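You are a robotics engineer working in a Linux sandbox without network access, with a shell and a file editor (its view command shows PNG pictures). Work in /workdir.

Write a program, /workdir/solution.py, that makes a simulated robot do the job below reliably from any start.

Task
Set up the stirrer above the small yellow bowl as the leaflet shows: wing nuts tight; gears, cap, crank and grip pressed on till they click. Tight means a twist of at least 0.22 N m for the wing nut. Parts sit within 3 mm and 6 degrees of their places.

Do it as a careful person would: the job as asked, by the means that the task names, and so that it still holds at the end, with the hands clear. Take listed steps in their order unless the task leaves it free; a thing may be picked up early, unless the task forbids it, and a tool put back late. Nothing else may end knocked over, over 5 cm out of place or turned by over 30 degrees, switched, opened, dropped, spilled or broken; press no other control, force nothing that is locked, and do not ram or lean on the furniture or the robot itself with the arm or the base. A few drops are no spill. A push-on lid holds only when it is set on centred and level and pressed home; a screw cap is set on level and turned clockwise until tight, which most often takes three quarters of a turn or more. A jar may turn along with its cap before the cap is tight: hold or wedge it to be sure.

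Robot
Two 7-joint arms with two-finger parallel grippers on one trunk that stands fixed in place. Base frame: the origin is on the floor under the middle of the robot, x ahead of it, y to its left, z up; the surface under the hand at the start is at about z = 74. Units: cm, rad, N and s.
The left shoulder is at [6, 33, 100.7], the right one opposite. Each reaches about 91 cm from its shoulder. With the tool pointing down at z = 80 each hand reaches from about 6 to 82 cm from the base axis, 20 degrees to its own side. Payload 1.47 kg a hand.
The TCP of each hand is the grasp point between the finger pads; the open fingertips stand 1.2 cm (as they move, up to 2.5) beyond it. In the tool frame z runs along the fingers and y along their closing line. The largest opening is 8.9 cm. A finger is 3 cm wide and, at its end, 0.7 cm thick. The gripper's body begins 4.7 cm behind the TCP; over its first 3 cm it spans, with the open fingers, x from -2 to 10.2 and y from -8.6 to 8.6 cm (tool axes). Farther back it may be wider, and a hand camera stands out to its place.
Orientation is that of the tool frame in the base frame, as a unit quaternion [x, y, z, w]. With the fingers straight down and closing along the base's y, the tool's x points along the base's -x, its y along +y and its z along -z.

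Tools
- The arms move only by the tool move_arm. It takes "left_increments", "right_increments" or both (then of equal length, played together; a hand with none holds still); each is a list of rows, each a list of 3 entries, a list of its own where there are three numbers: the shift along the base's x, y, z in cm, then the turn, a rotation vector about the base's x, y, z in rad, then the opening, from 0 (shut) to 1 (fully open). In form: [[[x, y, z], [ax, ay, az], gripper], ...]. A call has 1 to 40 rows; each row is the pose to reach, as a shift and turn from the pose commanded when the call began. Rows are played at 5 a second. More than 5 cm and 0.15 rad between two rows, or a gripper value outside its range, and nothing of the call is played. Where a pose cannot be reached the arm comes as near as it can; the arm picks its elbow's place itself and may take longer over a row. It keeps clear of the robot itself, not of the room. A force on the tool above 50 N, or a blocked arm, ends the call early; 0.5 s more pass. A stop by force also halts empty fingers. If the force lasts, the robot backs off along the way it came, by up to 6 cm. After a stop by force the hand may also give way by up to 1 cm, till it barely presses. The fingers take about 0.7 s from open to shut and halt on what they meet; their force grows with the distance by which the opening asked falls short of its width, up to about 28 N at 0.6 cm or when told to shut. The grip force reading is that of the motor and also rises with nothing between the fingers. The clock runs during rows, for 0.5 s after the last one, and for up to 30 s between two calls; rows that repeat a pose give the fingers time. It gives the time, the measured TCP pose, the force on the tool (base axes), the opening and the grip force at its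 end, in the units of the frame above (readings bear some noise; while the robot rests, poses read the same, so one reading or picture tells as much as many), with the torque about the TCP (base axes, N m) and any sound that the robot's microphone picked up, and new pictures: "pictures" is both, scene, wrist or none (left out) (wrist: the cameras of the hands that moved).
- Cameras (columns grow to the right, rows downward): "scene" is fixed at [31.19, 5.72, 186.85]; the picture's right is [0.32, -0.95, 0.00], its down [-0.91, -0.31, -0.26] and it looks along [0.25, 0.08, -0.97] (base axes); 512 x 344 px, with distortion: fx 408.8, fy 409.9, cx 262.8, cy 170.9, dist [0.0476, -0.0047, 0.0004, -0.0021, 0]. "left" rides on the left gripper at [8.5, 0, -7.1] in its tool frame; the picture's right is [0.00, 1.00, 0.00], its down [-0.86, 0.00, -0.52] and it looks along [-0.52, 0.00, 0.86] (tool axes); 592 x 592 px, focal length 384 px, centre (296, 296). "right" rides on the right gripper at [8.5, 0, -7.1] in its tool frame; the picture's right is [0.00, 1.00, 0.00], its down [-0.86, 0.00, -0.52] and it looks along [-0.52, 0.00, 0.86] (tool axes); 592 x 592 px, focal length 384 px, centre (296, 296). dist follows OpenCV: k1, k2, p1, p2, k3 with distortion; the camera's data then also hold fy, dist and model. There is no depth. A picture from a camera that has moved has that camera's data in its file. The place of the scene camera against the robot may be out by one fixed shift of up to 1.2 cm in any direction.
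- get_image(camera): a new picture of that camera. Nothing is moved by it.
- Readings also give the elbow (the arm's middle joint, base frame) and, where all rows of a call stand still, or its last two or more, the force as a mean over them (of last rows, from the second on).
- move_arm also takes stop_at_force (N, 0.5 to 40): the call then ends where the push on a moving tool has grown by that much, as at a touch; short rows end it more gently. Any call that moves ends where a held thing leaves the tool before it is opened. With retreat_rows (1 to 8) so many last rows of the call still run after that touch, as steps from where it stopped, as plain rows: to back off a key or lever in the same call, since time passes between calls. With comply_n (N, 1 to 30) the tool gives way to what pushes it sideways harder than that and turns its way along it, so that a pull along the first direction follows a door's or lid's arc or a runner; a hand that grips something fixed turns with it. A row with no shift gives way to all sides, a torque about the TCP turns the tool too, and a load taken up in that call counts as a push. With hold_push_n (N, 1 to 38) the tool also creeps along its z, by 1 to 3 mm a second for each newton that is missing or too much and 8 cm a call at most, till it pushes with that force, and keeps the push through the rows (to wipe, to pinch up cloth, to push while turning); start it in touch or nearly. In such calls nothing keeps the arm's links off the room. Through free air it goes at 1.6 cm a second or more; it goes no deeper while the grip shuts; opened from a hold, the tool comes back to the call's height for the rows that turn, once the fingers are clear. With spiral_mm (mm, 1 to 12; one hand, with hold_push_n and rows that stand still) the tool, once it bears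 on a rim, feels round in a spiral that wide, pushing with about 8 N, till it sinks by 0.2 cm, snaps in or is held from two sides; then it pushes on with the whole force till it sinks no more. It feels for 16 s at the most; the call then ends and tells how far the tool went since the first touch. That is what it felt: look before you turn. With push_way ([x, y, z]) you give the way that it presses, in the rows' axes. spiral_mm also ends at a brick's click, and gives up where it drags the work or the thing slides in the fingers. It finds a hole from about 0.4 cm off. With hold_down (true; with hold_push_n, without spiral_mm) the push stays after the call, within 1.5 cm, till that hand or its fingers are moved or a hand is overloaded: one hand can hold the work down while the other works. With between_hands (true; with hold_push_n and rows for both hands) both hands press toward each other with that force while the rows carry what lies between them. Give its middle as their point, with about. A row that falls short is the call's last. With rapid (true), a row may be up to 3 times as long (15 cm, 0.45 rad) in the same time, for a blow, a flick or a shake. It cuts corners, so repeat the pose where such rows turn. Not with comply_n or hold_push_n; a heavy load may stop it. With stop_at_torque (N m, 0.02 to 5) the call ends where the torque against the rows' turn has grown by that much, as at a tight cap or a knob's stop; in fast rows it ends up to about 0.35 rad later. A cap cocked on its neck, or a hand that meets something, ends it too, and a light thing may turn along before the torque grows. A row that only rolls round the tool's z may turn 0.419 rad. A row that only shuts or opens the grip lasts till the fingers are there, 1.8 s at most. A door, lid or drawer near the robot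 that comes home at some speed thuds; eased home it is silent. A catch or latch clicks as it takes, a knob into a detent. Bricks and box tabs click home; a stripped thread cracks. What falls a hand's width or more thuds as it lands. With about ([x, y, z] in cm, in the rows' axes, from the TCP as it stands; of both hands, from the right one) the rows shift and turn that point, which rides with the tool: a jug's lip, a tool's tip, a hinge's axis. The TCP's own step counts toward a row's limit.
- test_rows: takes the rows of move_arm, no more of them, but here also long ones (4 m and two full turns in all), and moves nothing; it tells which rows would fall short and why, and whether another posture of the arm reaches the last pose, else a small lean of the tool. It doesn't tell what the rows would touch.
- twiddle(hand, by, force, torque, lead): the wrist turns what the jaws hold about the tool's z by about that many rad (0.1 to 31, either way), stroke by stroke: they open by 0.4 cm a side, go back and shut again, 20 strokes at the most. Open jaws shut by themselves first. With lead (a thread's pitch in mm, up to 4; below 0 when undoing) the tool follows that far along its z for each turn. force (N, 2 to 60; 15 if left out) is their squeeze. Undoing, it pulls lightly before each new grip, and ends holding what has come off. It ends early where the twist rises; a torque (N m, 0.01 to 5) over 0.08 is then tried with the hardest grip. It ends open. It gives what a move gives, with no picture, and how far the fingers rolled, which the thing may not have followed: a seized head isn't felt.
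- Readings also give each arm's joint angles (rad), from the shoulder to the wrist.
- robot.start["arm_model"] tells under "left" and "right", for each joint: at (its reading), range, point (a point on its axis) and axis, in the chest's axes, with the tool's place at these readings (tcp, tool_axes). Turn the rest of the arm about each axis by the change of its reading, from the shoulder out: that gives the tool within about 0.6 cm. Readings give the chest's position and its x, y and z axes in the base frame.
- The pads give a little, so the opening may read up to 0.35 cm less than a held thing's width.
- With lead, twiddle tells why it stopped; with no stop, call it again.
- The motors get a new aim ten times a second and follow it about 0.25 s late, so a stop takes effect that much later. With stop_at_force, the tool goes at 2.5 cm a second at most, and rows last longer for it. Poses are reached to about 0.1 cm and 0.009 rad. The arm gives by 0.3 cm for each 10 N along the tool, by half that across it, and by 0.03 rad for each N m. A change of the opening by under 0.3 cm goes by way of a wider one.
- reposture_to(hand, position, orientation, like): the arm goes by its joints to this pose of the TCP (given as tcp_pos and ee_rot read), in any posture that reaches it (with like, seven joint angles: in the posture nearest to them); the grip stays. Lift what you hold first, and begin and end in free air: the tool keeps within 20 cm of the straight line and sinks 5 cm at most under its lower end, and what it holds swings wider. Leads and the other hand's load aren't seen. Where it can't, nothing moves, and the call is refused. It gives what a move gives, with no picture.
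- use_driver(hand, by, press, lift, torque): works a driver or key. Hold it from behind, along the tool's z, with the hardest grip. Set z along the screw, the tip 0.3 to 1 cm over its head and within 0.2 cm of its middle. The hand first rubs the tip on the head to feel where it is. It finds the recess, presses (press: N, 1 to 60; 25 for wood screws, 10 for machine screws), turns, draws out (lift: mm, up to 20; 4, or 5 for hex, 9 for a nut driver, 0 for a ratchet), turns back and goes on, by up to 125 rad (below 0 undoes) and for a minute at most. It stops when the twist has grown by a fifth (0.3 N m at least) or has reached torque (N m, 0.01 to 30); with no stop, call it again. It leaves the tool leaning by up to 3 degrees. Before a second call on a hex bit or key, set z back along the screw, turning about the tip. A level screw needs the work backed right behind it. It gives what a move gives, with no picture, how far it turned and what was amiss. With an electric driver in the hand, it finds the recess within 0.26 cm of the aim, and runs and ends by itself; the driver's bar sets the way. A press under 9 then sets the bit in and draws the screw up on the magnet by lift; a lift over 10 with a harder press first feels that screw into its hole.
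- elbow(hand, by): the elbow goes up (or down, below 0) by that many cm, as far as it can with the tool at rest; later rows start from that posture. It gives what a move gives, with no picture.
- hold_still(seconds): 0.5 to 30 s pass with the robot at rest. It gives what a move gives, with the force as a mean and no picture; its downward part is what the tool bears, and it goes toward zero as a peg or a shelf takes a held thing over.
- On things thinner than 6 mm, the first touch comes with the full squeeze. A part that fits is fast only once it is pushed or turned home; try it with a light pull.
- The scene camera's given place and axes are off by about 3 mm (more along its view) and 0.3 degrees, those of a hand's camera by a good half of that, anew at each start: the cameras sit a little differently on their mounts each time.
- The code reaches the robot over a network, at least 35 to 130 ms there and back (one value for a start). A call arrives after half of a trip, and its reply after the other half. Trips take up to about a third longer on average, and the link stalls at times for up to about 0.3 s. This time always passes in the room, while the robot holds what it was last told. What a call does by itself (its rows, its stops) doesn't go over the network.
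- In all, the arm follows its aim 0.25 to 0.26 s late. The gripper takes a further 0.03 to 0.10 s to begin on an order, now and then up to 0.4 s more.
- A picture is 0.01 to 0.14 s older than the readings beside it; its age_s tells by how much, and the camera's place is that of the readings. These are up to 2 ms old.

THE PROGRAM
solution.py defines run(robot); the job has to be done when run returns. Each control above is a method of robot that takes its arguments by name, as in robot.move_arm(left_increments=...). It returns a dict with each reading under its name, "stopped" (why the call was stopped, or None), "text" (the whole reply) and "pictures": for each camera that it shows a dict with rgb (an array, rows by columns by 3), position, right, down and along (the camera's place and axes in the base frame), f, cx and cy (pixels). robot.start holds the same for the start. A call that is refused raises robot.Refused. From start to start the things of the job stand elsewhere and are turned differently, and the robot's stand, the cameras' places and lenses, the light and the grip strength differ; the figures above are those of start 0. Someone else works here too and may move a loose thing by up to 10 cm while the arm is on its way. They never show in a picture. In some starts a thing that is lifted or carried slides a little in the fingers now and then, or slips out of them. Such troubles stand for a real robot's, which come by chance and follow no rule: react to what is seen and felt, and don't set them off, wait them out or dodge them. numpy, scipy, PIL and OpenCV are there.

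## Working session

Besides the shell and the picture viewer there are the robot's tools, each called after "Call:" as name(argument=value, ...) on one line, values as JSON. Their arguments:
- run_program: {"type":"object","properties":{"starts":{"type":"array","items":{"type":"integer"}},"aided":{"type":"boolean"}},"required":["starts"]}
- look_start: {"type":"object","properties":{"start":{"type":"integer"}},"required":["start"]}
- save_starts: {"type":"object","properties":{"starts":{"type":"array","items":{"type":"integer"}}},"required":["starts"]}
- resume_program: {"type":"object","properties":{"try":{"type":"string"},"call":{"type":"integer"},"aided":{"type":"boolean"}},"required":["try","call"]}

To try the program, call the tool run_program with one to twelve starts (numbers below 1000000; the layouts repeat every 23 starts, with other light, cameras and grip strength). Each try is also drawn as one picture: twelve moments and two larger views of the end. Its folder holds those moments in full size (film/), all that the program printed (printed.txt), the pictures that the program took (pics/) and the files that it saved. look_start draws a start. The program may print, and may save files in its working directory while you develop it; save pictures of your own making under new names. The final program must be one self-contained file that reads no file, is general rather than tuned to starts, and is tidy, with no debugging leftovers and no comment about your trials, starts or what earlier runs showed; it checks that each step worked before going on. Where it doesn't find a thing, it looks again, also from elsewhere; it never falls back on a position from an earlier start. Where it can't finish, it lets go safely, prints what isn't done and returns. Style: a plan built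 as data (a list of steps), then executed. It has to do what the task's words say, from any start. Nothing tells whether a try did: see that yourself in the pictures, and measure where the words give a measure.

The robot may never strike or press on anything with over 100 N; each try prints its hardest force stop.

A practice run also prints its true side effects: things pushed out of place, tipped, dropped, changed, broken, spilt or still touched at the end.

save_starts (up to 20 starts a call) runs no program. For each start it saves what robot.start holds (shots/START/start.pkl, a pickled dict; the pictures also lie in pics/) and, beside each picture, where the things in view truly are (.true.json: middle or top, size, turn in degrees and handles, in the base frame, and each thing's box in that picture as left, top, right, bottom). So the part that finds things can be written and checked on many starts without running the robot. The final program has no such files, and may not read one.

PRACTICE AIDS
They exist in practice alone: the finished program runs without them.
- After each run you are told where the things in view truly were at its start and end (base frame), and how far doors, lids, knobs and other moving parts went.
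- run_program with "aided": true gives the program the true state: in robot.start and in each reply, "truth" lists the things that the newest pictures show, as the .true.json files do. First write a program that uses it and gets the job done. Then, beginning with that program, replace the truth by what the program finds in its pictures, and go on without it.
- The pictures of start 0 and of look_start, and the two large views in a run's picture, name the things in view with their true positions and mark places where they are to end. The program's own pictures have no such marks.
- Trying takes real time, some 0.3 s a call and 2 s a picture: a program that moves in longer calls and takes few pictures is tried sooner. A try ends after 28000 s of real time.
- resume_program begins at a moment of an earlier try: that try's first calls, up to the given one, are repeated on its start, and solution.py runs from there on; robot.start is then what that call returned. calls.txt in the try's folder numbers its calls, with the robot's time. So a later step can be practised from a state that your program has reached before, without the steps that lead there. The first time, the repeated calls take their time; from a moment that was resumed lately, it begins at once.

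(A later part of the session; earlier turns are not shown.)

```bash
cd /workdir; cat src/30_sight.py
```

```text
# ---------------------------------------------------------------- sight

def edge_field(rgb):
    """The directions of a picture's edges, as vectors at twice their angle; a clear edge has length 1."""
    logs = np.log(rgb + 20)
    gx, gy = (cv2.Sobel(logs, -1, *order) / 8 for order in ((1, 0), (0, 1)))
    tensor = np.dstack([(gx * gx - gy * gy).sum(-1), 2 * (gx * gy).sum(-1)])
    return tensor / (np.linalg.norm(tensor, axis=-1, keepdims=True) + 0.008)


class View:
    """One picture of a hand's camera."""

    def __init__(self, picture, arm):
        self.arm, self.width = arm, round(arm.width, 1)
        self.rgb = np.asarray(picture["rgb"], np.float32)
        self.focal, self.middle = picture["f"], np.array([picture["cx"], picture["cy"]]) - 0.5
        axes = Rotation.from_matrix(np.array([picture[k] for k in ("right", "down", "along")]).T)
        self.given = frame(picture["position"] - arm.camera_offset, axes.as_matrix())
        self.tool = self.given @ inverse(MOUNT)

    @property
    def pose(self):
        return self.given @ self.arm.camera_error

    def project(self, points):
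        local = apply(inverse(self.pose), points)
        return local[..., :2] / np.maximum(local[..., 2:], 0.5) * self.focal + self.middle

    def on_level(self, pixels, height):
        """Where the rays through some pixels meet a level plane."""
        flat = (np.asarray(pixels, float) - self.middle) / self.focal
        rays = np.concatenate([flat, np.ones_like(flat[..., :1])], -1) @ self.pose[:3, :3].T
        return self.pose[:3, 3] + rays * (height - self.pose[2, 3]) / np.minimum(rays[..., 2:], -1e-3)

    def sample(self, image, pixels):
        pixels = np.asarray(pixels, np.float32)
        return cv2.remap(image, pixels[..., 0], pixels[..., 1], cv2.INTER_LINEAR, borderMode=cv2.BORDER_REPLICATE)

    def hulls(self, pose, solids):
        return [cv2.convexHull((16 * self.project(apply(pose, solid.points))).astype(np.int32)) for solid in solids]

    def cover(self, pose, solids, grow=0):
        """The pixels that some solids cover."""
        mask = np.zeros(self.rgb.shape[:2], np.uint8)
        for hull in self.hulls(pose, solids):
            cv2.fillConvexPoly(mask, hull, 1, shift=4)
        return cv2.dilate(mask, np.ones((2 * grow + 1,) * 2, np.uint8))

    def unblocked(self):
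        """The pixels that the hand leaves free."""
        mask = 1 - self.cover(self.tool, finger_solids(self.width), 5)
        mask[-22:] = 0
        return mask

    def tones(self):
        """The logarithms of red against green, of blue against green, and of green."""
        logs = np.log(cv2.GaussianBlur(self.rgb, (0, 0), 0.7) + 4)
        return np.dstack([logs[..., 0] - logs[..., 1], logs[..., 2] - logs[..., 1], logs[..., 1]])

    def colours(self):
        """Masks of the colours, judged against the table's wood."""
        wood = (np.abs(self.tones[..., :2] - self.arm.tint) < (0.12, 0.15)).all(-1) & (self.tones[..., 2] > 3.8)
        red, blue, light = np.moveaxis(self.tones, -1, 0)
        tint = np.median(self.tones[wood, :2], 0) if wood.mean() > 0.15 else self.arm.tint
        red, blue = red - tint[0], blue - tint[1]
        light = light - (np.median(light[wood]) if wood.mean() > 0.03 else np.log(self.rgb.mean()))
        masks = {"black": (red < 0.02) & (red > -0.3) & ((light < -0.3) & (blue > 0.15) | (light < -0.75)),
                 "grey": (red < -0.07) & (red > -0.3) & (blue > 0.11) & (light > -0.6),
                 "white": (red < -0.05) & (red > -0.3) & (blue > 0.07) & (light > -0.25),
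                 "blue": (red < -0.3) & (blue > 0.45),
                 "orange": (red > 0.2) & (blue < -0.07) & (light > -1.2) & (blue < 0.3 - 0.6 * red),
                 "red": (red > 0.36) & (blue > -0.15),
                 "wood": (np.abs(red) < 0.1) & (np.abs(blue) < 0.11) & (light > -0.6)}
        return {name: mask.astype(np.uint8) & self.unblocked for name, mask in masks.items()}

    def glitter(self):
        """How strong the fine contrast is, as on thin bright metal, from 0 to 1."""
        light = np.log(self.rgb.mean(-1) + 20)
        detail = np.abs(cv2.GaussianBlur(light, (0, 0), 0.8) - cv2.medianBlur(cv2.medianBlur(light, 5), 5))
        return np.clip(cv2.GaussianBlur(detail, (0, 0), 2) / 0.08, 0, 1) * self.unblocked

    def edges(self):
        return cv2.GaussianBlur(edge_field(self.rgb) * self.unblocked[..., None], (0, 0), 1.5)

    def shows(self, points, others=(), margin=0.12):
        """Which points lie in the picture and behind neither the fingers nor other things."""
        pixels = self.project(points)
        seen = ((pixels > 6) & (pixels < np.array(self.rgb.shape[1::-1]) - 7)).all(-1)
        blockers = [Thing(Shape("fingers", finger_solids(self.width)), self.tool)]
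        if len(others) and seen.any():
            eye, middle = self.pose[:3, 3], points.mean(0)
            aside = np.linalg.norm(np.cross([other.heart - eye for other in others], unit(middle - eye)), axis=1)
            aside -= np.linalg.norm(points - middle, axis=1).max() + margin
            blockers += [other for other, distance in zip(others, aside) if distance < other.shape.radius]
        for blocker in blockers:
            back, shape = inverse(blocker.pose), blocker.shape
            eye, local = apply(back, self.pose[:3, 3]), apply(back, points)
            hidden = np.any([solid.hides(eye, local, margin) for solid in shape.solids + shape.wires], axis=0)
            seen &= ~hidden if shape.mouth is None else ~hidden | shape.through_mouth(eye, local)
        return seen


def outline(thing, view, others=()):
    """Points along the visible edges of a thing, and the outward directions there in the picture."""
    eye = apply(inverse(thing.pose), view.pose[:3, 3])
    loops = [(solid.points, solid) for solid in thing.shape.solids]
    loops += [(rim, None) for rim in thing.shape.rims if unit(eye - rim[0])[2] * (1 if rim[0, 2] else -1) > 0.25]
    points, normals = [], []
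    for loop, own in loops:
        pixels = view.project(apply(thing.pose, loop))
        order = cv2.convexHull(pixels.astype(np.float32), returnPoints=False).ravel()
        order = np.r_[order, order[0]]
        sides = np.diff(pixels[order], axis=0)
        ends = np.r_[0, np.cumsum(np.linalg.norm(sides, axis=1) + 1e-9)]
        along = np.arange(0.5, ends[-1], max(2.5, ends[-1] / 150))
        side = np.searchsorted(ends, along) - 1
        share = ((along - ends[side]) / np.diff(ends)[side])[:, None]
        local = loop[order[side]] * (1 - share) + loop[order[side + 1]] * share
        free = np.ones(len(local), bool)
        if thing.shape.mouth is not None and not own:
            free = thing.shape.through_mouth(eye, local)
        else:
            for solid in thing.shape.solids + thing.shape.wires:
                if solid is not own:
                    free &= ~solid.hides(eye, local, 0.02 if own else -0.03)
        points.append(local[free])
        normals.append((sides[side, ::-1] * (1, -1) / np.diff(ends)[side, None])[free])
    points, normals = apply(thing.pose, np.vstack(points)), np.vstack(normals)
    seen = view.shows(points, [other for other in others if other is not thing])
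    return points[seen], normals[seen]


def edge_offsets(view, pixels, normals, reach):
    """How far along each normal the clearest edge lies, and how clear it is (0 to 1)."""
    steps = np.arange(-reach - 1, reach + 1.01, 0.5)
    line = pixels[:, None] + normals[:, None] * steps[:, None]
    across = normals[:, None, ::-1] * (0.8, -0.8)
    profile = sum(view.sample(view.rgb, line + k * across) for k in (-1, 0, 1)) / 3
    level = (profile[:, 2:] + profile[:, :-2]).mean(-1) / 2
    strength = np.linalg.norm(profile[:, 2:] - profile[:, :-2], axis=-1) / np.sqrt(level.mean(1, keepdims=True) + 20)
    peaks = (strength[:, 1:-1] >= strength[:, 2:]) & (strength[:, 1:-1] >= strength[:, :-2])
    liking = peaks * strength[:, 1:-1] / (1 + (steps[2:-2] / reach) ** 2)
    rows, best = np.arange(len(pixels)), liking.argmax(1) + 1
    low, top, high = (strength[rows, best + k] for k in (-1, 0, 1))
    offsets = steps[best + 1] + 0.25 * np.clip((high - low) / (2 * top - low - high + 1e-6), -1, 1)
    return offsets, np.clip(top - 0.4, 0, 1.5) / 1.5 * peaks[rows, best - 1]


def finger_outline(view):
    """Points along the straight edges of the wide open fingers, and their normals in the picture."""
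    points, normals = [], []
    for edge, side in itertools.product(FINGER_EDGES, (1, -1)):
        ends = apply(view.tool, edge * (1, side, 1))
        line = np.linspace(*ends, 3 + int(2 * np.linalg.norm(edge[1] - edge[0])))
        points.append(line)
        normals += [unit(np.diff(view.project(ends), axis=0)[0])[::-1] * (1, -1)] * len(line)
    return np.vstack(points), np.array(normals)


def edge_equations(points, normals, view, reach):
    """How far edges are missed, the weights of that, and its slopes by a point's place and the camera's pose."""
    if len(points) < 6:
        return np.zeros(0), np.zeros(0), np.zeros((0, 3)), np.zeros((0, 6))
    offsets, clarity = edge_offsets(view, view.project(points), normals, reach)
    local = apply(inverse(view.pose), points)
    slope = np.c_[normals, -(normals * local[:, :2]).sum(1) / local[:, 2]] * view.focal / local[:, 2:]
    weights = clarity / (1 + (offsets / (0.4 * reach)) ** 2) ** 2
    return offsets, weights, slope @ view.pose[:3, :3].T, -np.c_[slope, np.cross(local, slope)]


def stiffness(spreads, axes=np.eye(3), lever=np.zeros(3)):
    """The weight of a prior on a pose, from its spreads (cm and rad) along and about axes through a point."""
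    local = np.kron(np.eye(2), axes.T) @ np.block([[np.eye(3), np.cross(lever, np.eye(3))], [np.zeros((3, 3)), np.eye(3)]])
    return local.T @ np.diag(1 / np.square(spreads)) @ local


FLAT = stiffness((3, 3, 0.01, 0.002, 0.002, 0.5))
PROPPED = stiffness((3, 3, 0.5, 0.15, 0.15, 0.5))
DRAPED = stiffness((3, 3, 0.05, 0.05, 0.05, 0.5))
SURE = 0.42             # a match that leaves no doubt
CAMERA = stiffness((0.15, 0.15, 0.15, 0.003, 0.003, 0.003))


def fit(things, views, others=(), reaches=(5, 4, 3, 2, 2), priors=None, arms=()):
    """Moves things, and the cameras of the given arms on their mounts, till the edges in the views agree."""
    priors = [FLAT] * len(things) if priors is None else priors
    origins = [thing.pose for thing in things]
    size = 6 * (len(things) + len(arms))
    for reach in reaches:
        matrix, vector = np.zeros((size, size)), np.zeros(size)
        drifts = [difference(thing.pose, origin) for thing, origin in zip(things, origins)]
        drifts += [difference(arm.camera_error, np.eye(4)) for arm in arms]
        for k, (prior, drift) in enumerate(zip(priors + [CAMERA] * len(arms), drifts)):
            matrix[6 * k:6 * k + 6, 6 * k:6 * k + 6], vector[6 * k:6 * k + 6] = prior, -prior @ drift
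        for view in views:
            mount = 6 * (len(things) + arms.index(view.arm)) + np.arange(6) if view.arm in arms else None
            terms = []
            for k, thing in enumerate(things):
                points, normals = outline(thing, view, others)
                offsets, weights, by_place, by_camera = edge_equations(points, normals, view, reach)
                slopes = np.c_[by_place, np.cross(points[:len(offsets)] - thing.pose[:3, 3], by_place)]
                terms.append((6 * k + np.arange(6), slopes, offsets, weights) if mount is None else
                             (np.r_[6 * k + np.arange(6), mount], np.c_[slopes, by_camera], offsets, weights))
            if mount is not None and view.width > FULL_WIDTH - 0.1:
                offsets, weights, _, by_camera = edge_equations(*finger_outline(view), view, reach)
                terms.append((mount, by_camera, offsets, 0.5 * weights))
            for columns, slopes, offsets, weights in terms:
                matrix[np.ix_(columns, columns)] += slopes.T @ (slopes * weights[:, None])
                vector[columns] += slopes.T @ (weights * offsets)
        steps = np.linalg.solve(matrix, vector).reshape(-1, 6)
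        for thing, step in zip(things, steps):
            thing.pose = moved(thing.pose, step)
        for arm, step in zip(arms, steps[len(things):]):
            arm.camera_error = moved(arm.camera_error, step)


def edge_match(things, views, others=()):
    """The share of the outlines of some things that the views bear out."""
    weights = np.concatenate([[]] + [edge_equations(*outline(thing, view, others), view, 3)[1]
                                     for thing in things for view in views])
    return weights.sum() / (len(weights) + 10)


def moves_about(point, ways, *amounts):
    """All moves made up of some amounts along some ways; a way is a shift and a turn about the point."""
    steps = np.array(list(itertools.product(*amounts))) @ np.array(ways)
    moves = np.tile(np.eye(4), (len(steps), 1, 1))
    moves[:, :3, :3] = Rotation.from_rotvec(steps[:, 3:]).as_matrix()
    moves[:, :3, 3] = steps[:, :3] + point - moves[:, :3, :3] @ point
    return moves


def edge_scores(thing, view, others, moves):
    """How much of a thing's outline lies along a view's edges after each of some small moves, and its pixels then."""
    points, normals = outline(thing, view, others)
    pixels = view.project(points @ np.swapaxes(moves[:, :3, :3], 1, 2) + moves[:, None, :3, 3])
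    if not len(points):
        return np.zeros(len(moves)), pixels
    doubled = np.c_[normals[:, 0] ** 2 - normals[:, 1] ** 2, 2 * normals.prod(1)]
    return (view.sample(view.edges, pixels) * doubled).sum((1, 2)), pixels


def silhouette(thing, view):
    """A window of the picture round a thing's coloured pieces, and the pixels in it that they cover."""
    hulls = view.hulls(thing.pose, thing.shape.solids[:thing.shape.painted])
    pixels, size = np.vstack(hulls)[:, 0] // 16, np.array(view.unblocked.shape[::-1])
    low = np.clip(pixels.min(0) - 8, 0, size - 1)
    high = np.clip(pixels.max(0) + 9, low + 1, size)
    window = np.s_[low[1]:high[1], low[0]:high[0]]
    inside = np.zeros((high - low)[::-1], np.uint8)
    for hull in hulls:
        cv2.fillConvexPoly(inside, (hull - 16 * low).astype(np.int32), 1, shift=4)
    return window, inside & view.unblocked[window]


def colour_match(thing, view):
    """How well a thing's silhouette and its colour's patch cover each other."""
    window, inside = silhouette(thing, view)
    patch = view.colours[thing.shape.colour][window] & cv2.dilate(inside, np.ones((11, 11), np.uint8))
    return np.count_nonzero(inside & patch) / (np.count_nonzero(inside | patch) + 5)


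def likeness(thing, view):
    """A coarse match: the colour, and for a beater the glitter of its wires."""
    merit = colour_match(thing, view)
    if thing.shape.colour and thing.shape.wires:
        line = np.outer(np.r_[-10.5:-2:0.4, 2:4.5:0.4], Z)
        merit *= 0.5 + 0.6 * view.sample(view.glitter, view.project(apply(thing.pose, line))[None]).mean()
    return merit


def settle(thing, views):
    """Shifts and tips a thing that may lie propped up for as long as its coarse match grows."""
    best = sum(likeness(thing, view) for view in views)
    across = np.cross(Z, thing.pose[:3, 2] + 0.1 * thing.pose[:3, 0])
    ways = np.vstack([np.eye(6)[:3], np.r_[0, 0, 0, 0.15 * Z], np.r_[0, 0, 0, 0.15 * unit(across)]])
    for size in (0.6, 0.6, 0.3, 0.3, 0.15):
        for way, sign in itertools.product(ways if len(views) > 1 else ways[[0, 1, 3]], (1, -1)):
            trial = Thing(thing.shape, moved(thing.pose, sign * size * way))
            merit = sum(likeness(trial, view) for view in views)
            if merit > best + 0.002 and apply(trial.pose, thing.shape.points)[:, 2].min() > TABLE - 0.3:
                best, thing.pose = merit, trial.pose


def showing(thing, views, others=()):
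    """The views in which the middle of a thing is not hidden."""
    others = [other for other in others if other is not thing]
    return [view for view in views if view.shows(thing.heart[None], others)[0]]


def match(thing, views, others=()):
    """How sure it is that a thing is where it is thought to be, from 0 to 1."""
    edges = edge_match([thing], views, others)
    if not thing.shape.colour:
        return edges
    patches = sorted(colour_match(thing, view) for view in views)
    trust = 0.25 if thing.shape is NUT else 0.5     # bright metal mirrors what is round it
    return edges ** (1 - trust) * np.mean(patches[len(patches) // 3:]) ** trust if patches else 0.0


def resting(shape, rest, yaw, xy=(0, 0), level=TABLE):
    """The pose of a thing that lies in one of its ways, with its middle over a point."""
    pose = turn(Z * yaw) @ turn(Y * rest[0]) @ turn(X * rest[1])
    pose[:2, 3] = xy - apply(pose, shape.heart)[:2]
    pose[2, 3] = level - apply(pose, shape.points)[:, 2].min()
    return pose


def find_large(shape, views, middle, span, others=(), yaws=None):
    """Finds a large thing within a span about a point by the level edges on its first solid."""
    scale, top = 3, shape.solids[0].points[:, 2].max()
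    half = int(np.abs(shape.solids[0].points[:, :2]).max() * 1.45 * scale)
    xs, ys = (c + np.arange(-s * scale - half, s * scale + half + 1) / scale for c, s in zip(middle, span))
    grid = np.stack([*np.meshgrid(xs, ys), np.full((len(ys), len(xs)), TABLE + top)], -1)
    edges, count = 0, 0.5
    for view in views:
        pixels = view.project(grid)
        free = np.pad(view.unblocked[2:-2, 2:-2], 2)
        for other in others:
            free &= 1 - view.cover(other.pose, other.shape.solids + other.shape.wires, 3)
        seen = view.sample(free, pixels)[..., None]
        edges = edges + seen * edge_field(view.sample(cv2.GaussianBlur(view.rgb, (0, 0), 1), pixels))
        count = count + seen
    edges = cv2.GaussianBlur((edges / count).astype(np.float32), (0, 0), 0.8)
    points, normals = [], []
    for loop in [shape.solids[0].points] + [rim for rim in shape.rims if abs(rim[0, 2] - top) < 0.6]:
        loop = cv2.convexHull(loop[:, :2].astype(np.float32))[:, 0]
        for a, b in zip(loop, np.roll(loop, -1, 0)):
            line = np.linspace(a, b, int(np.linalg.norm(b - a) * scale) + 1, endpoint=False)
            points += list(line)
            normals += [math.atan2(*(b - a)[::-1]) + QUARTER] * len(line)
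    found = []
    for yaw in np.arange(0, shape.period + 0.01, 0.04) if yaws is None else yaws:
        column, row = (np.array(points) @ turn(Z * yaw)[:2, :2].T * scale + half).round().astype(int).T
        template = np.zeros((2 * half + 1, 2 * half + 1, 2), np.float32)
        template[row, column] = np.c_[np.cos(2 * (np.array(normals) + yaw)), np.sin(2 * (np.array(normals) + yaw))]
        _, best, _, (column, row) = cv2.minMaxLoc(cv2.matchTemplate(edges, template, cv2.TM_CCORR))
        found.append((best, xs[column + half], ys[row + half], yaw))
    _, x, y, yaw = max(found)
    thing = Thing(shape, shift(x, y, TABLE) @ turn(Z * yaw))
    fit([thing], views, others, (8, 6, 4, 3, 2))
    return thing


def yaws_for(shape, rest):
    """The turns about the plumb line that have to be tried for a thing that lies in one of its ways."""
    period = shape.period if not any(np.sin(rest).round(2)) else 2 * np.pi
    return np.arange(0, period + 0.01, min(0.6 / shape.radius + 0.03, 0.3))


def among(spots, point, margin):
    """Whether a point lies over one of some spots."""
    return np.abs(spots - point)[:, :2].max(1).min() < margin


def patch_guesses(shapes, view, others, spots):
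    """Things on the table that would explain the patches of their colour in a view, each with its merit."""
    mask = view.colours[shapes[0].colour].copy()
    if shapes[0].colour in ("grey", "white"):
        for other in others:
            if other.shape in (BASE, BRIDGE, LEAFLET):
                mask &= 1 - view.cover(other.pose, other.shape.solids, 2)
    mask = cv2.morphologyEx(mask, cv2.MORPH_CLOSE, np.ones((3, 3), np.uint8))
    if shapes[0] is not NUT:
        mask = cv2.morphologyEx(mask, cv2.MORPH_OPEN, np.ones((5, 5), np.uint8))
    _, _, stats, centres = cv2.connectedComponentsWithStats(mask)
    for area, centre in zip(stats[1:, cv2.CC_STAT_AREA], centres[1:]):
        spot = view.on_level(centre, TABLE + 1)
        size = area * (np.linalg.norm(spot - view.pose[:3, 3]) / view.focal) ** 2
        if not 0.6 < size < 45 or not among(spots, spot, 1.5):
            continue
        for shape in shapes:
            for rest in shape.rests:
                things = [centred(Thing(shape, resting(shape, rest, yaw)), view, centre) for yaw in yaws_for(shape, rest)]
                merit, thing = max(((likeness(thing, view), thing) for thing in things), key=lambda guess: guess[0])
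                if merit > (0.2 if shape is NUT else 0.4):
                    yield merit, thing


def coloured_spots(shape, rest, views, others, spots):
    """Spots over which the views show the colour of a thing that may lie there: the likeliest, well apart."""
    hearts = spots + Z * (Thing(shape, resting(shape, rest, 0)).heart[2] - TABLE)
    shares, counts = np.zeros(len(spots)), np.full(len(spots), 0.3)
    patches = [view.sample(cv2.GaussianBlur(1.0 * view.colours[shape.colour], (0, 0), 3.5),
                           np.resize(view.project(hearts), (len(spots) // 100 + 1, 100, 2))).ravel()[:len(spots)]
               for view in views]
    some = np.flatnonzero(np.max(patches, axis=0) > 0.3)
    for view, patch in zip(views, patches):
        seen = some[view.shows(hearts[some], others)]
        shares[seen], counts[seen] = shares[seen] + patch[seen], counts[seen] + 1
    votes = shares / counts
    while votes.max() > (0.22 if shape is NUT else 0.4):
        spot = spots[votes.argmax()]
        votes[np.abs(spots - spot).max(1) < 1.2] = 0
        yield spot


def edge_guesses(shape, views, others, spots):
    """Things that would explain the edges round the spots with their colour, each with its merit."""
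    span = np.linspace(-1, 1, 11)
    moves = moves_about(np.zeros(3), np.eye(6)[:2], span, span)
    for rest in shape.rests:
        guesses = []
        for spot in itertools.islice(coloured_spots(shape, rest, views, others, spots), 150):
            things = [Thing(shape, resting(shape, rest, yaw, spot[:2], spot[2])) for yaw in yaws_for(shape, rest)]
            near = sorted(showing(things[0], views, others), key=lambda view: np.linalg.norm(view.pose[:3, 3] - spot))
            scores = np.zeros((len(things), len(moves)))
            for row, thing in zip(scores, things):
                sums, pixels = zip(*[edge_scores(thing, view, (), moves) for view in near[:3]]) if near else ((), ())
                row += sum(sums) / (sum(some.shape[1] for some in pixels) + 20)
            k, move = np.unravel_index(scores.argmax(), scores.shape)
            guesses.append((scores.max(), Thing(shape, moves[move] @ things[k].pose)))
        yield from sorted(guesses, key=lambda guess: -guess[0])[:8]


def centred(thing, view, pixel):
    """Shifts a thing on its level till the middle of its silhouette falls on a pixel."""
    height = thing.heart[2]
    spot = view.on_level(pixel, height)
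    thing.pose = frame(spot - thing.heart) @ thing.pose
    (rows, columns), inside = silhouette(thing, view)
    if inside.any():
        middle = np.mean(np.nonzero(inside), axis=1)[::-1] + (columns.start, rows.start)
        thing.pose = frame(spot - view.on_level(middle, height)) @ thing.pose
    return thing


def reversed_thing(thing):
    """The thing turned end for end about its middle."""
    return Thing(thing.shape, frame(thing.heart) @ turn(Z * np.pi) @ frame(-thing.heart) @ thing.pose)


def judged(thing, views, others, prior=FLAT):
    """Fits a thing to the views that show it, and notes how well they agree."""
    views = showing(thing, views, others)
    fit([thing], views, others, (7, 5, 3, 2), [prior])
    thing.merit = match(thing, views, others) * len(views) / (len(views) + 0.2)
    return thing


def refined(guesses, views, others):
    """Fits of the best guesses, as they lie flat and, if they are long and that is poor, as they may lean."""
    tried = []
    for _, guess in sorted(guesses, key=lambda guess: -guess[0]):
        shape, axis, seen = guess.shape, guess.pose[:3, 2], showing(guess, views, others)
        if sum(other.shape is shape and np.linalg.norm(guess.heart - other.heart) < 0.8 and axis @ other.pose[:3, 2] > 0.95
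               for other in tried) >= 2:
            continue
        tried.append(guess)
        flat = judged(Thing(shape, guess.pose), seen, others)
        yield flat
        if shape is CLAMP or abs(axis[2]) < 0.5 and shape in (CAP, GRIP):
            yield judged(reversed_thing(guess), seen, others)
        if len(seen) > 1 and flat.merit < SURE and shape in (RED, WHITE, CRANK, PILLAR):
            leaning = Thing(shape, guess.pose)
            settle(leaning, seen)
            judged(leaning, seen, others, PROPPED).merit -= 0.1 if leaning.cloud[:, 2].min() > TABLE - 0.3 else 1
            yield leaning


def draped(thing, others):
    """The thing as it would lie on the low things under it."""
    ground = np.vstack([(0, 0, TABLE)] + [other.cloud for other in others])
    ground, cloud = ground[ground[:, 2] < TABLE + 2.5], thing.cloud
    gaps, nearest = cKDTree(ground[:, :2]).query(cloud[:, :2], 12)
    sunk = np.where(gaps < 0.4, ground[nearest, 2], TABLE).max(1) - cloud[:, 2]
    middle, slopes = cloud.mean(0), corners(*[np.linspace(-0.5, 0.5, 41)] * 2, (0,))
    lifts = (sunk - slopes @ (cloud - middle).T).max(1) + 0.1 * np.linalg.norm(slopes, axis=1)
    change = frame(middle + Z * lifts.min()) @ turn(np.cross(slopes[lifts.argmin()], Z)) @ frame(-middle)
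    return Thing(thing.shape, change @ thing.pose)


def chosen(candidates, wanted, others, least):
    """The best of some candidates that stay clear of each other, as far as they are wanted."""
    found, taken, missing = [], [thing for thing in others if thing.shape in LOOSE], list(wanted)
    for thing in sorted(candidates, key=lambda thing: -thing.merit):
        if thing.merit > least and not any(overlap(thing, other) for other in taken):
            taken.append(thing)
            if thing.shape in missing:
                missing.remove(thing.shape)
                found.append(thing)
    return found, missing


def find_small(wanted, views, others, spots):
    """Finds as many things of each shape as the wanted list names, as far as the views show them on some spots."""
    candidates = []
    for colour in {shape.colour for shape in wanted}:
        shapes = [shape for shape in LOOSE if shape.colour == colour]
        candidates += refined([guess for view in views for guess in patch_guesses(shapes, view, others, spots)], views, others)
    sure, missing = chosen([thing for thing in candidates if among(spots, thing.heart, 0.3)], wanted, others, SURE)
    for shape in set(missing):
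        candidates += refined(edge_guesses(shape, views, others + sure, spots), views, others)
    candidates = [thing for thing in candidates if among(spots, thing.heart, 0.8)]
    for _ in range(2):
        found = chosen(candidates, wanted, others, 0.3)[0]
        for thing in found:
            rest = others + [other for other in found if other is not thing]
            lifted = draped(thing, rest)
            if lifted.cloud[:, 2].mean() > thing.cloud[:, 2].mean() + 0.2:
                best = max(judged(thing, views, rest), judged(lifted, views, rest, DRAPED), key=lambda seen: seen.merit)
                thing.pose, thing.merit = best.pose, best.merit
    return found


def overlap(one, other):
    """Whether the middle of either thing lies within the other."""
    return any(solid.distance(apply(inverse(a.pose), b.heart)) < 0.4
               for a, b in ((one, other), (other, one)) for solid in a.shape.solids + a.shape.wires)
```

```bash
cd /workdir; cat src/40_arm.py
```

```text
# ---------------------------------------------------------------- the arms

DOWN = frame(rotation=np.diag([-1.0, 1.0, -1.0]))
STILL = [np.zeros(6)]
PARKED = np.array([30, 60, TABLE + 34])     # the left hand's place of rest; the right one's is opposite


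def pointing(yaw, pitch=0.0):
    """The tool down, pitched away from its camera, and turned; at yaw 0 the camera is on the -x side."""
    return turn(Z * yaw) @ turn(-Y * pitch) @ DOWN


class Trouble(Exception):
    """A step did not go as planned; it may be tried again."""


class Chain:
    """An arm's kinematics, for many postures at once."""

    def __init__(self, start, name):
        model = start["arm_model"][name]
        axes, origin = np.array(start["chest axes"]).T, np.array(start["chest position"])
        self.zero, self.limits = np.array(model["at"]), np.array(model["range"])
        self.points = np.array(model["point"]) @ axes.T + origin
        self.axes = np.array([unit(axes @ axis) for axis in model["axis"]])
        self.points[6] += self.axes[6] * (self.axes[6] @ (self.points[5] - self.points[6]))
        self.tool = frame(axes @ model["tcp"] + origin, axes @ np.array(model["tool_axes"]).T)
        self.roll_sense = np.sign(self.axes[6] @ self.tool[:3, 2])
        self.cross = [np.cross(np.eye(3), axis) for axis in self.axes]
        self.side = np.sign(self.points[0, 1])

    def elbow_room(self, joint_points):
        """How much nearer the elbow and the wrist might come to the other arm as it rests, seen from above."""
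        shoulder, hand = self.points[0, :2] * (1, -1), PARKED[:2] * (1, -self.side)
        points = joint_points[..., 3:, :2] - shoulder
        along = np.clip(points @ (hand - shoulder) / np.sum((hand - shoulder) ** 2), 0, 1)
        return np.linalg.norm(points - along[..., None] * (hand - shoulder), axis=-1).min(-1) - 21

    def skeletons(self, postures):
        """For each posture a line through the housings from the elbow to the wrist."""
        _, points, axes = self.forward(postures)
        elbow, wrist = points[:, 3], points[:, 5]
        return np.stack([elbow + 7 * axes[:, 3], elbow, wrist + 0.4 * (elbow - wrist), wrist - 7 * axes[:, 5],
                         wrist, points[:, 6]], 1)

    def forward(self, joints):
        """Tool poses, and the place and axis of each joint."""
        rotation, offset = np.tile(np.eye(3), (len(joints), 1, 1)), np.zeros((len(joints), 3))
        points, axes = [], []
        for point, axis, cross, angle in zip(self.points, self.axes, self.cross, (joints - self.zero).T):
            points.append(rotation @ point + offset)
            axes.append(rotation @ axis)
            angle = angle[:, None, None]
            rotation = rotation @ (np.eye(3) + np.sin(angle) * cross + (1 - np.cos(angle)) * (cross @ cross))
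            offset = points[-1] - rotation @ point
        poses = np.tile(np.eye(4), (len(joints), 1, 1))
        poses[:, :3, :3], poses[:, :3, 3] = rotation, offset
        return poses @ self.tool, np.stack(points, 1), np.stack(axes, 1)

    def solve(self, poses, near=None):
        """Joint angles for tool poses (elbow up, or near given angles), and which poses are in reach."""
        poses = np.reshape(poses, (-1, 4, 4))
        rest = np.tile([0, 0.1, 0, 1.9, 0, 1.3, 0], (len(poses), 1))
        wrist = poses[:, :3, 3] - 24.7 * poses[:, :3, 2] - self.points[0]
        rest[:, 0] = np.arctan2(wrist[:, 1], wrist[:, 0]) * self.axes[0, 2]
        if near is None:
            joints = rest.copy()
            left = np.swapaxes(self.forward(joints)[0][:, :3, :3], 1, 2) @ poses[:, :3, :3]
            joints[:, 6] = self.roll_sense * np.arctan2(left[:, 1, 0] - left[:, 0, 1], left[:, 0, 0] + left[:, 1, 1])
        else:
            joints = np.array(np.broadcast_to(near, rest.shape))
        for count in range(32 if near is None else 16):
            now, points, axes = self.forward(joints)
            spin = Rotation.from_matrix(poses[:, :3, :3] @ np.swapaxes(now[:, :3, :3], 1, 2)).as_rotvec()
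            miss = np.c_[(poses - now)[:, :3, 3] / 30, spin]
            columns = np.concatenate([np.cross(axes, now[:, None, :3, 3] - points) / 30, axes], 2)
            jacobian = np.swapaxes(columns, 1, 2)
            step = (rest - joints) * (0.1, 0, 0.4, 0, 0.15, 0, 0) * (near is None and count < 22)
            wanted = miss[..., None] - jacobian @ step[..., None]
            step += (columns @ np.linalg.solve(jacobian @ columns + 1e-3 * np.eye(6), wanted))[..., 0]
            joints += step / np.maximum(1, np.abs(step).max(1, keepdims=True) / 0.35)
            joints[:, :6] = np.clip(joints[:, :6], self.limits[:6, 0] + 0.1, self.limits[:6, 1] - 0.1)
            joints[:, [3, 5]] = np.maximum(joints[:, [3, 5]], (0.6, 0.25))
        if near is None:
            joints[:, 6] = wrap(joints[:, 6])
        within = (np.linalg.norm(miss, axis=1) < 2e-3) & (np.abs(joints[:, 6]) < self.limits[6, 1] - 0.12)
        return joints, within & (self.elbow_room(points) > 3)


class Arm:
    """One arm with its hand and camera: its readings and its plain moves."""

    def __init__(self, robot, name):
        self.robot, self.name = robot, name
        self.chain = Chain(robot.start, name)
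        self.camera_error, self.camera_offset, self.tint = np.eye(4), np.zeros(3), (0.2, -0.33)
        self.held, self.grasp = None, None
        self.shunned, self.snapped, self.bumped = [], False, False
        self.note(robot.start)
        self.opening = self.width
        self.camera_offset = View(robot.start["pictures"][name], self).tool[:3, 3] - self.pose[:3, 3]

    def note(self, reply):
        reading = {key[len(self.name) + 1:]: value for key, value in reply.items() if key.startswith(self.name)}
        self.pose = frame(reading["tcp_pos"], Rotation.from_quat(reading["ee_rot"]).as_matrix())
        self.commanded = self.pose
        self.joints, self.width = np.array(reading["joint angles"]), reading["gripper_width"]
        self.force = np.array(reading.get("mean force", reading["ft_force"]))
        self.torque = np.array(reading["wrist_torque"])
        self.stopped = reply["stopped"]
        self.snapped |= any(sound in reply["text"].partition("heard:")[2] for sound in ("snap", "click"))
        if self.held:
            self.held.pose = self.pose @ inverse(self.grasp)

    def play(self, steps, opening=None, **options):
        """Plays rows, each a shift and a turn from the commanded pose, with one opening in cm or one for each."""
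        openings = np.broadcast_to(self.opening if opening is None else opening, len(steps))
        self.opening, last = openings[-1], moved(self.commanded, steps[-1])
        rows = [[step[:3].tolist(), step[3:].tolist(), float(min(width / FULL_WIDTH, 1))]
                for step, width in zip(steps, openings)]
        self.note(self.robot.move_arm(**{self.name + "_increments": rows}, **options))
        miss = (last - self.pose)[:3, 3]
        if not self.stopped:    # the motors move in steps, so most of a small miss does not last
            self.commanded = frame(0.65 * miss * (np.abs(miss) < 0.2)) @ self.pose

    def follow(self, poses, opening=None, **options):
        self.play([difference(pose, self.commanded) for pose in poses], opening, **options)

    def glide(self, goal, pace=3.0, opening=None, rest=1, **options):
        """Goes straight to a pose, by at most pace cm a row, easing in and out."""
        step = difference(goal, self.commanded)
        count = int(min(36, max(np.linalg.norm(step[:3]) / pace, np.linalg.norm(step[3:]) / 0.1))) + 1
        shares = np.arange(1, count + 1) / count
        shares -= 0.4 * np.sin(2 * np.pi * shares) / (2 * np.pi)
        self.play(np.outer(np.r_[shares, np.ones(rest)], step), opening, **options)

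    def aim(self, goal, **options):
        """Goes to a pose and takes up what is left of the way."""
        self.glide(goal, **options)
        for _ in range(2):
            if not self.stopped and np.linalg.norm(difference(goal, self.pose) * (1, 1, 0.5, 12, 12, 12)) > 0.12:
                self.glide(goal)

    def set_width(self, width):
        self.play(STILL, width)

    def sweep(self, postures):
        """Takes the tool, at an even and moderate speed, along the path that it has in some postures."""
        poses = self.chain.forward(postures)[0]
        steps = np.array([difference(new, old) for old, new in zip(poses, poses[1:])]).reshape(-1, 2, 3)
        ends = np.r_[0, np.cumsum((np.linalg.norm(steps, axis=2) / (4.2, 0.125)).max(1) + 1e-6)]
        calls = int(ends[-1] / 36) + 1
        rows = np.arange(int(ends[-1] / calls) + 3)
        shares = np.cumsum(np.minimum(np.minimum(rows + 1, len(rows) - rows), 3))
        for call in range(calls):
            along = (call + shares / shares[-1]) * ends[-1] / calls
            poses = self.chain.forward(np.array([np.interp(along, ends, angles) for angles in postures.T]).T)[0]
            self.follow(poses)
            self.check_way()
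            if not self.is_at(poses[-1]):
                return

    def swing(self, goal, joints):
        """Goes to a pose by the joints, or else along the tool's path on that way."""
        orientation = Rotation.from_matrix(goal[:3, :3]).as_quat()
        try:
            self.note(self.robot.reposture_to(hand=self.name, position=goal[:3, 3].tolist(),
                                              orientation=orientation.tolist(), like=joints.tolist()))
        except self.robot.Refused:
            self.sweep(np.linspace(self.joints, joints, 30))
        self.check_way()

    def is_at(self, goal):
        return alike(goal, self.pose, 1.2)

    @property
    def slipped(self):
        return bool(self.held) and (self.width < 0.25 or "left the tool" in (self.stopped or ""))

    def check_way(self):
        """Raises Trouble if the last move was stopped or the load is gone."""
        if self.slipped:
            raise Trouble(f"the {self.held.shape.name} slipped out")
        if self.stopped:
            self.bumped = True
            raise Trouble(f"the {self.name} arm was stopped: {self.stopped}")

    def picture(self):
        return View(self.robot.get_image(camera=self.name)["pictures"][self.name], self)
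```

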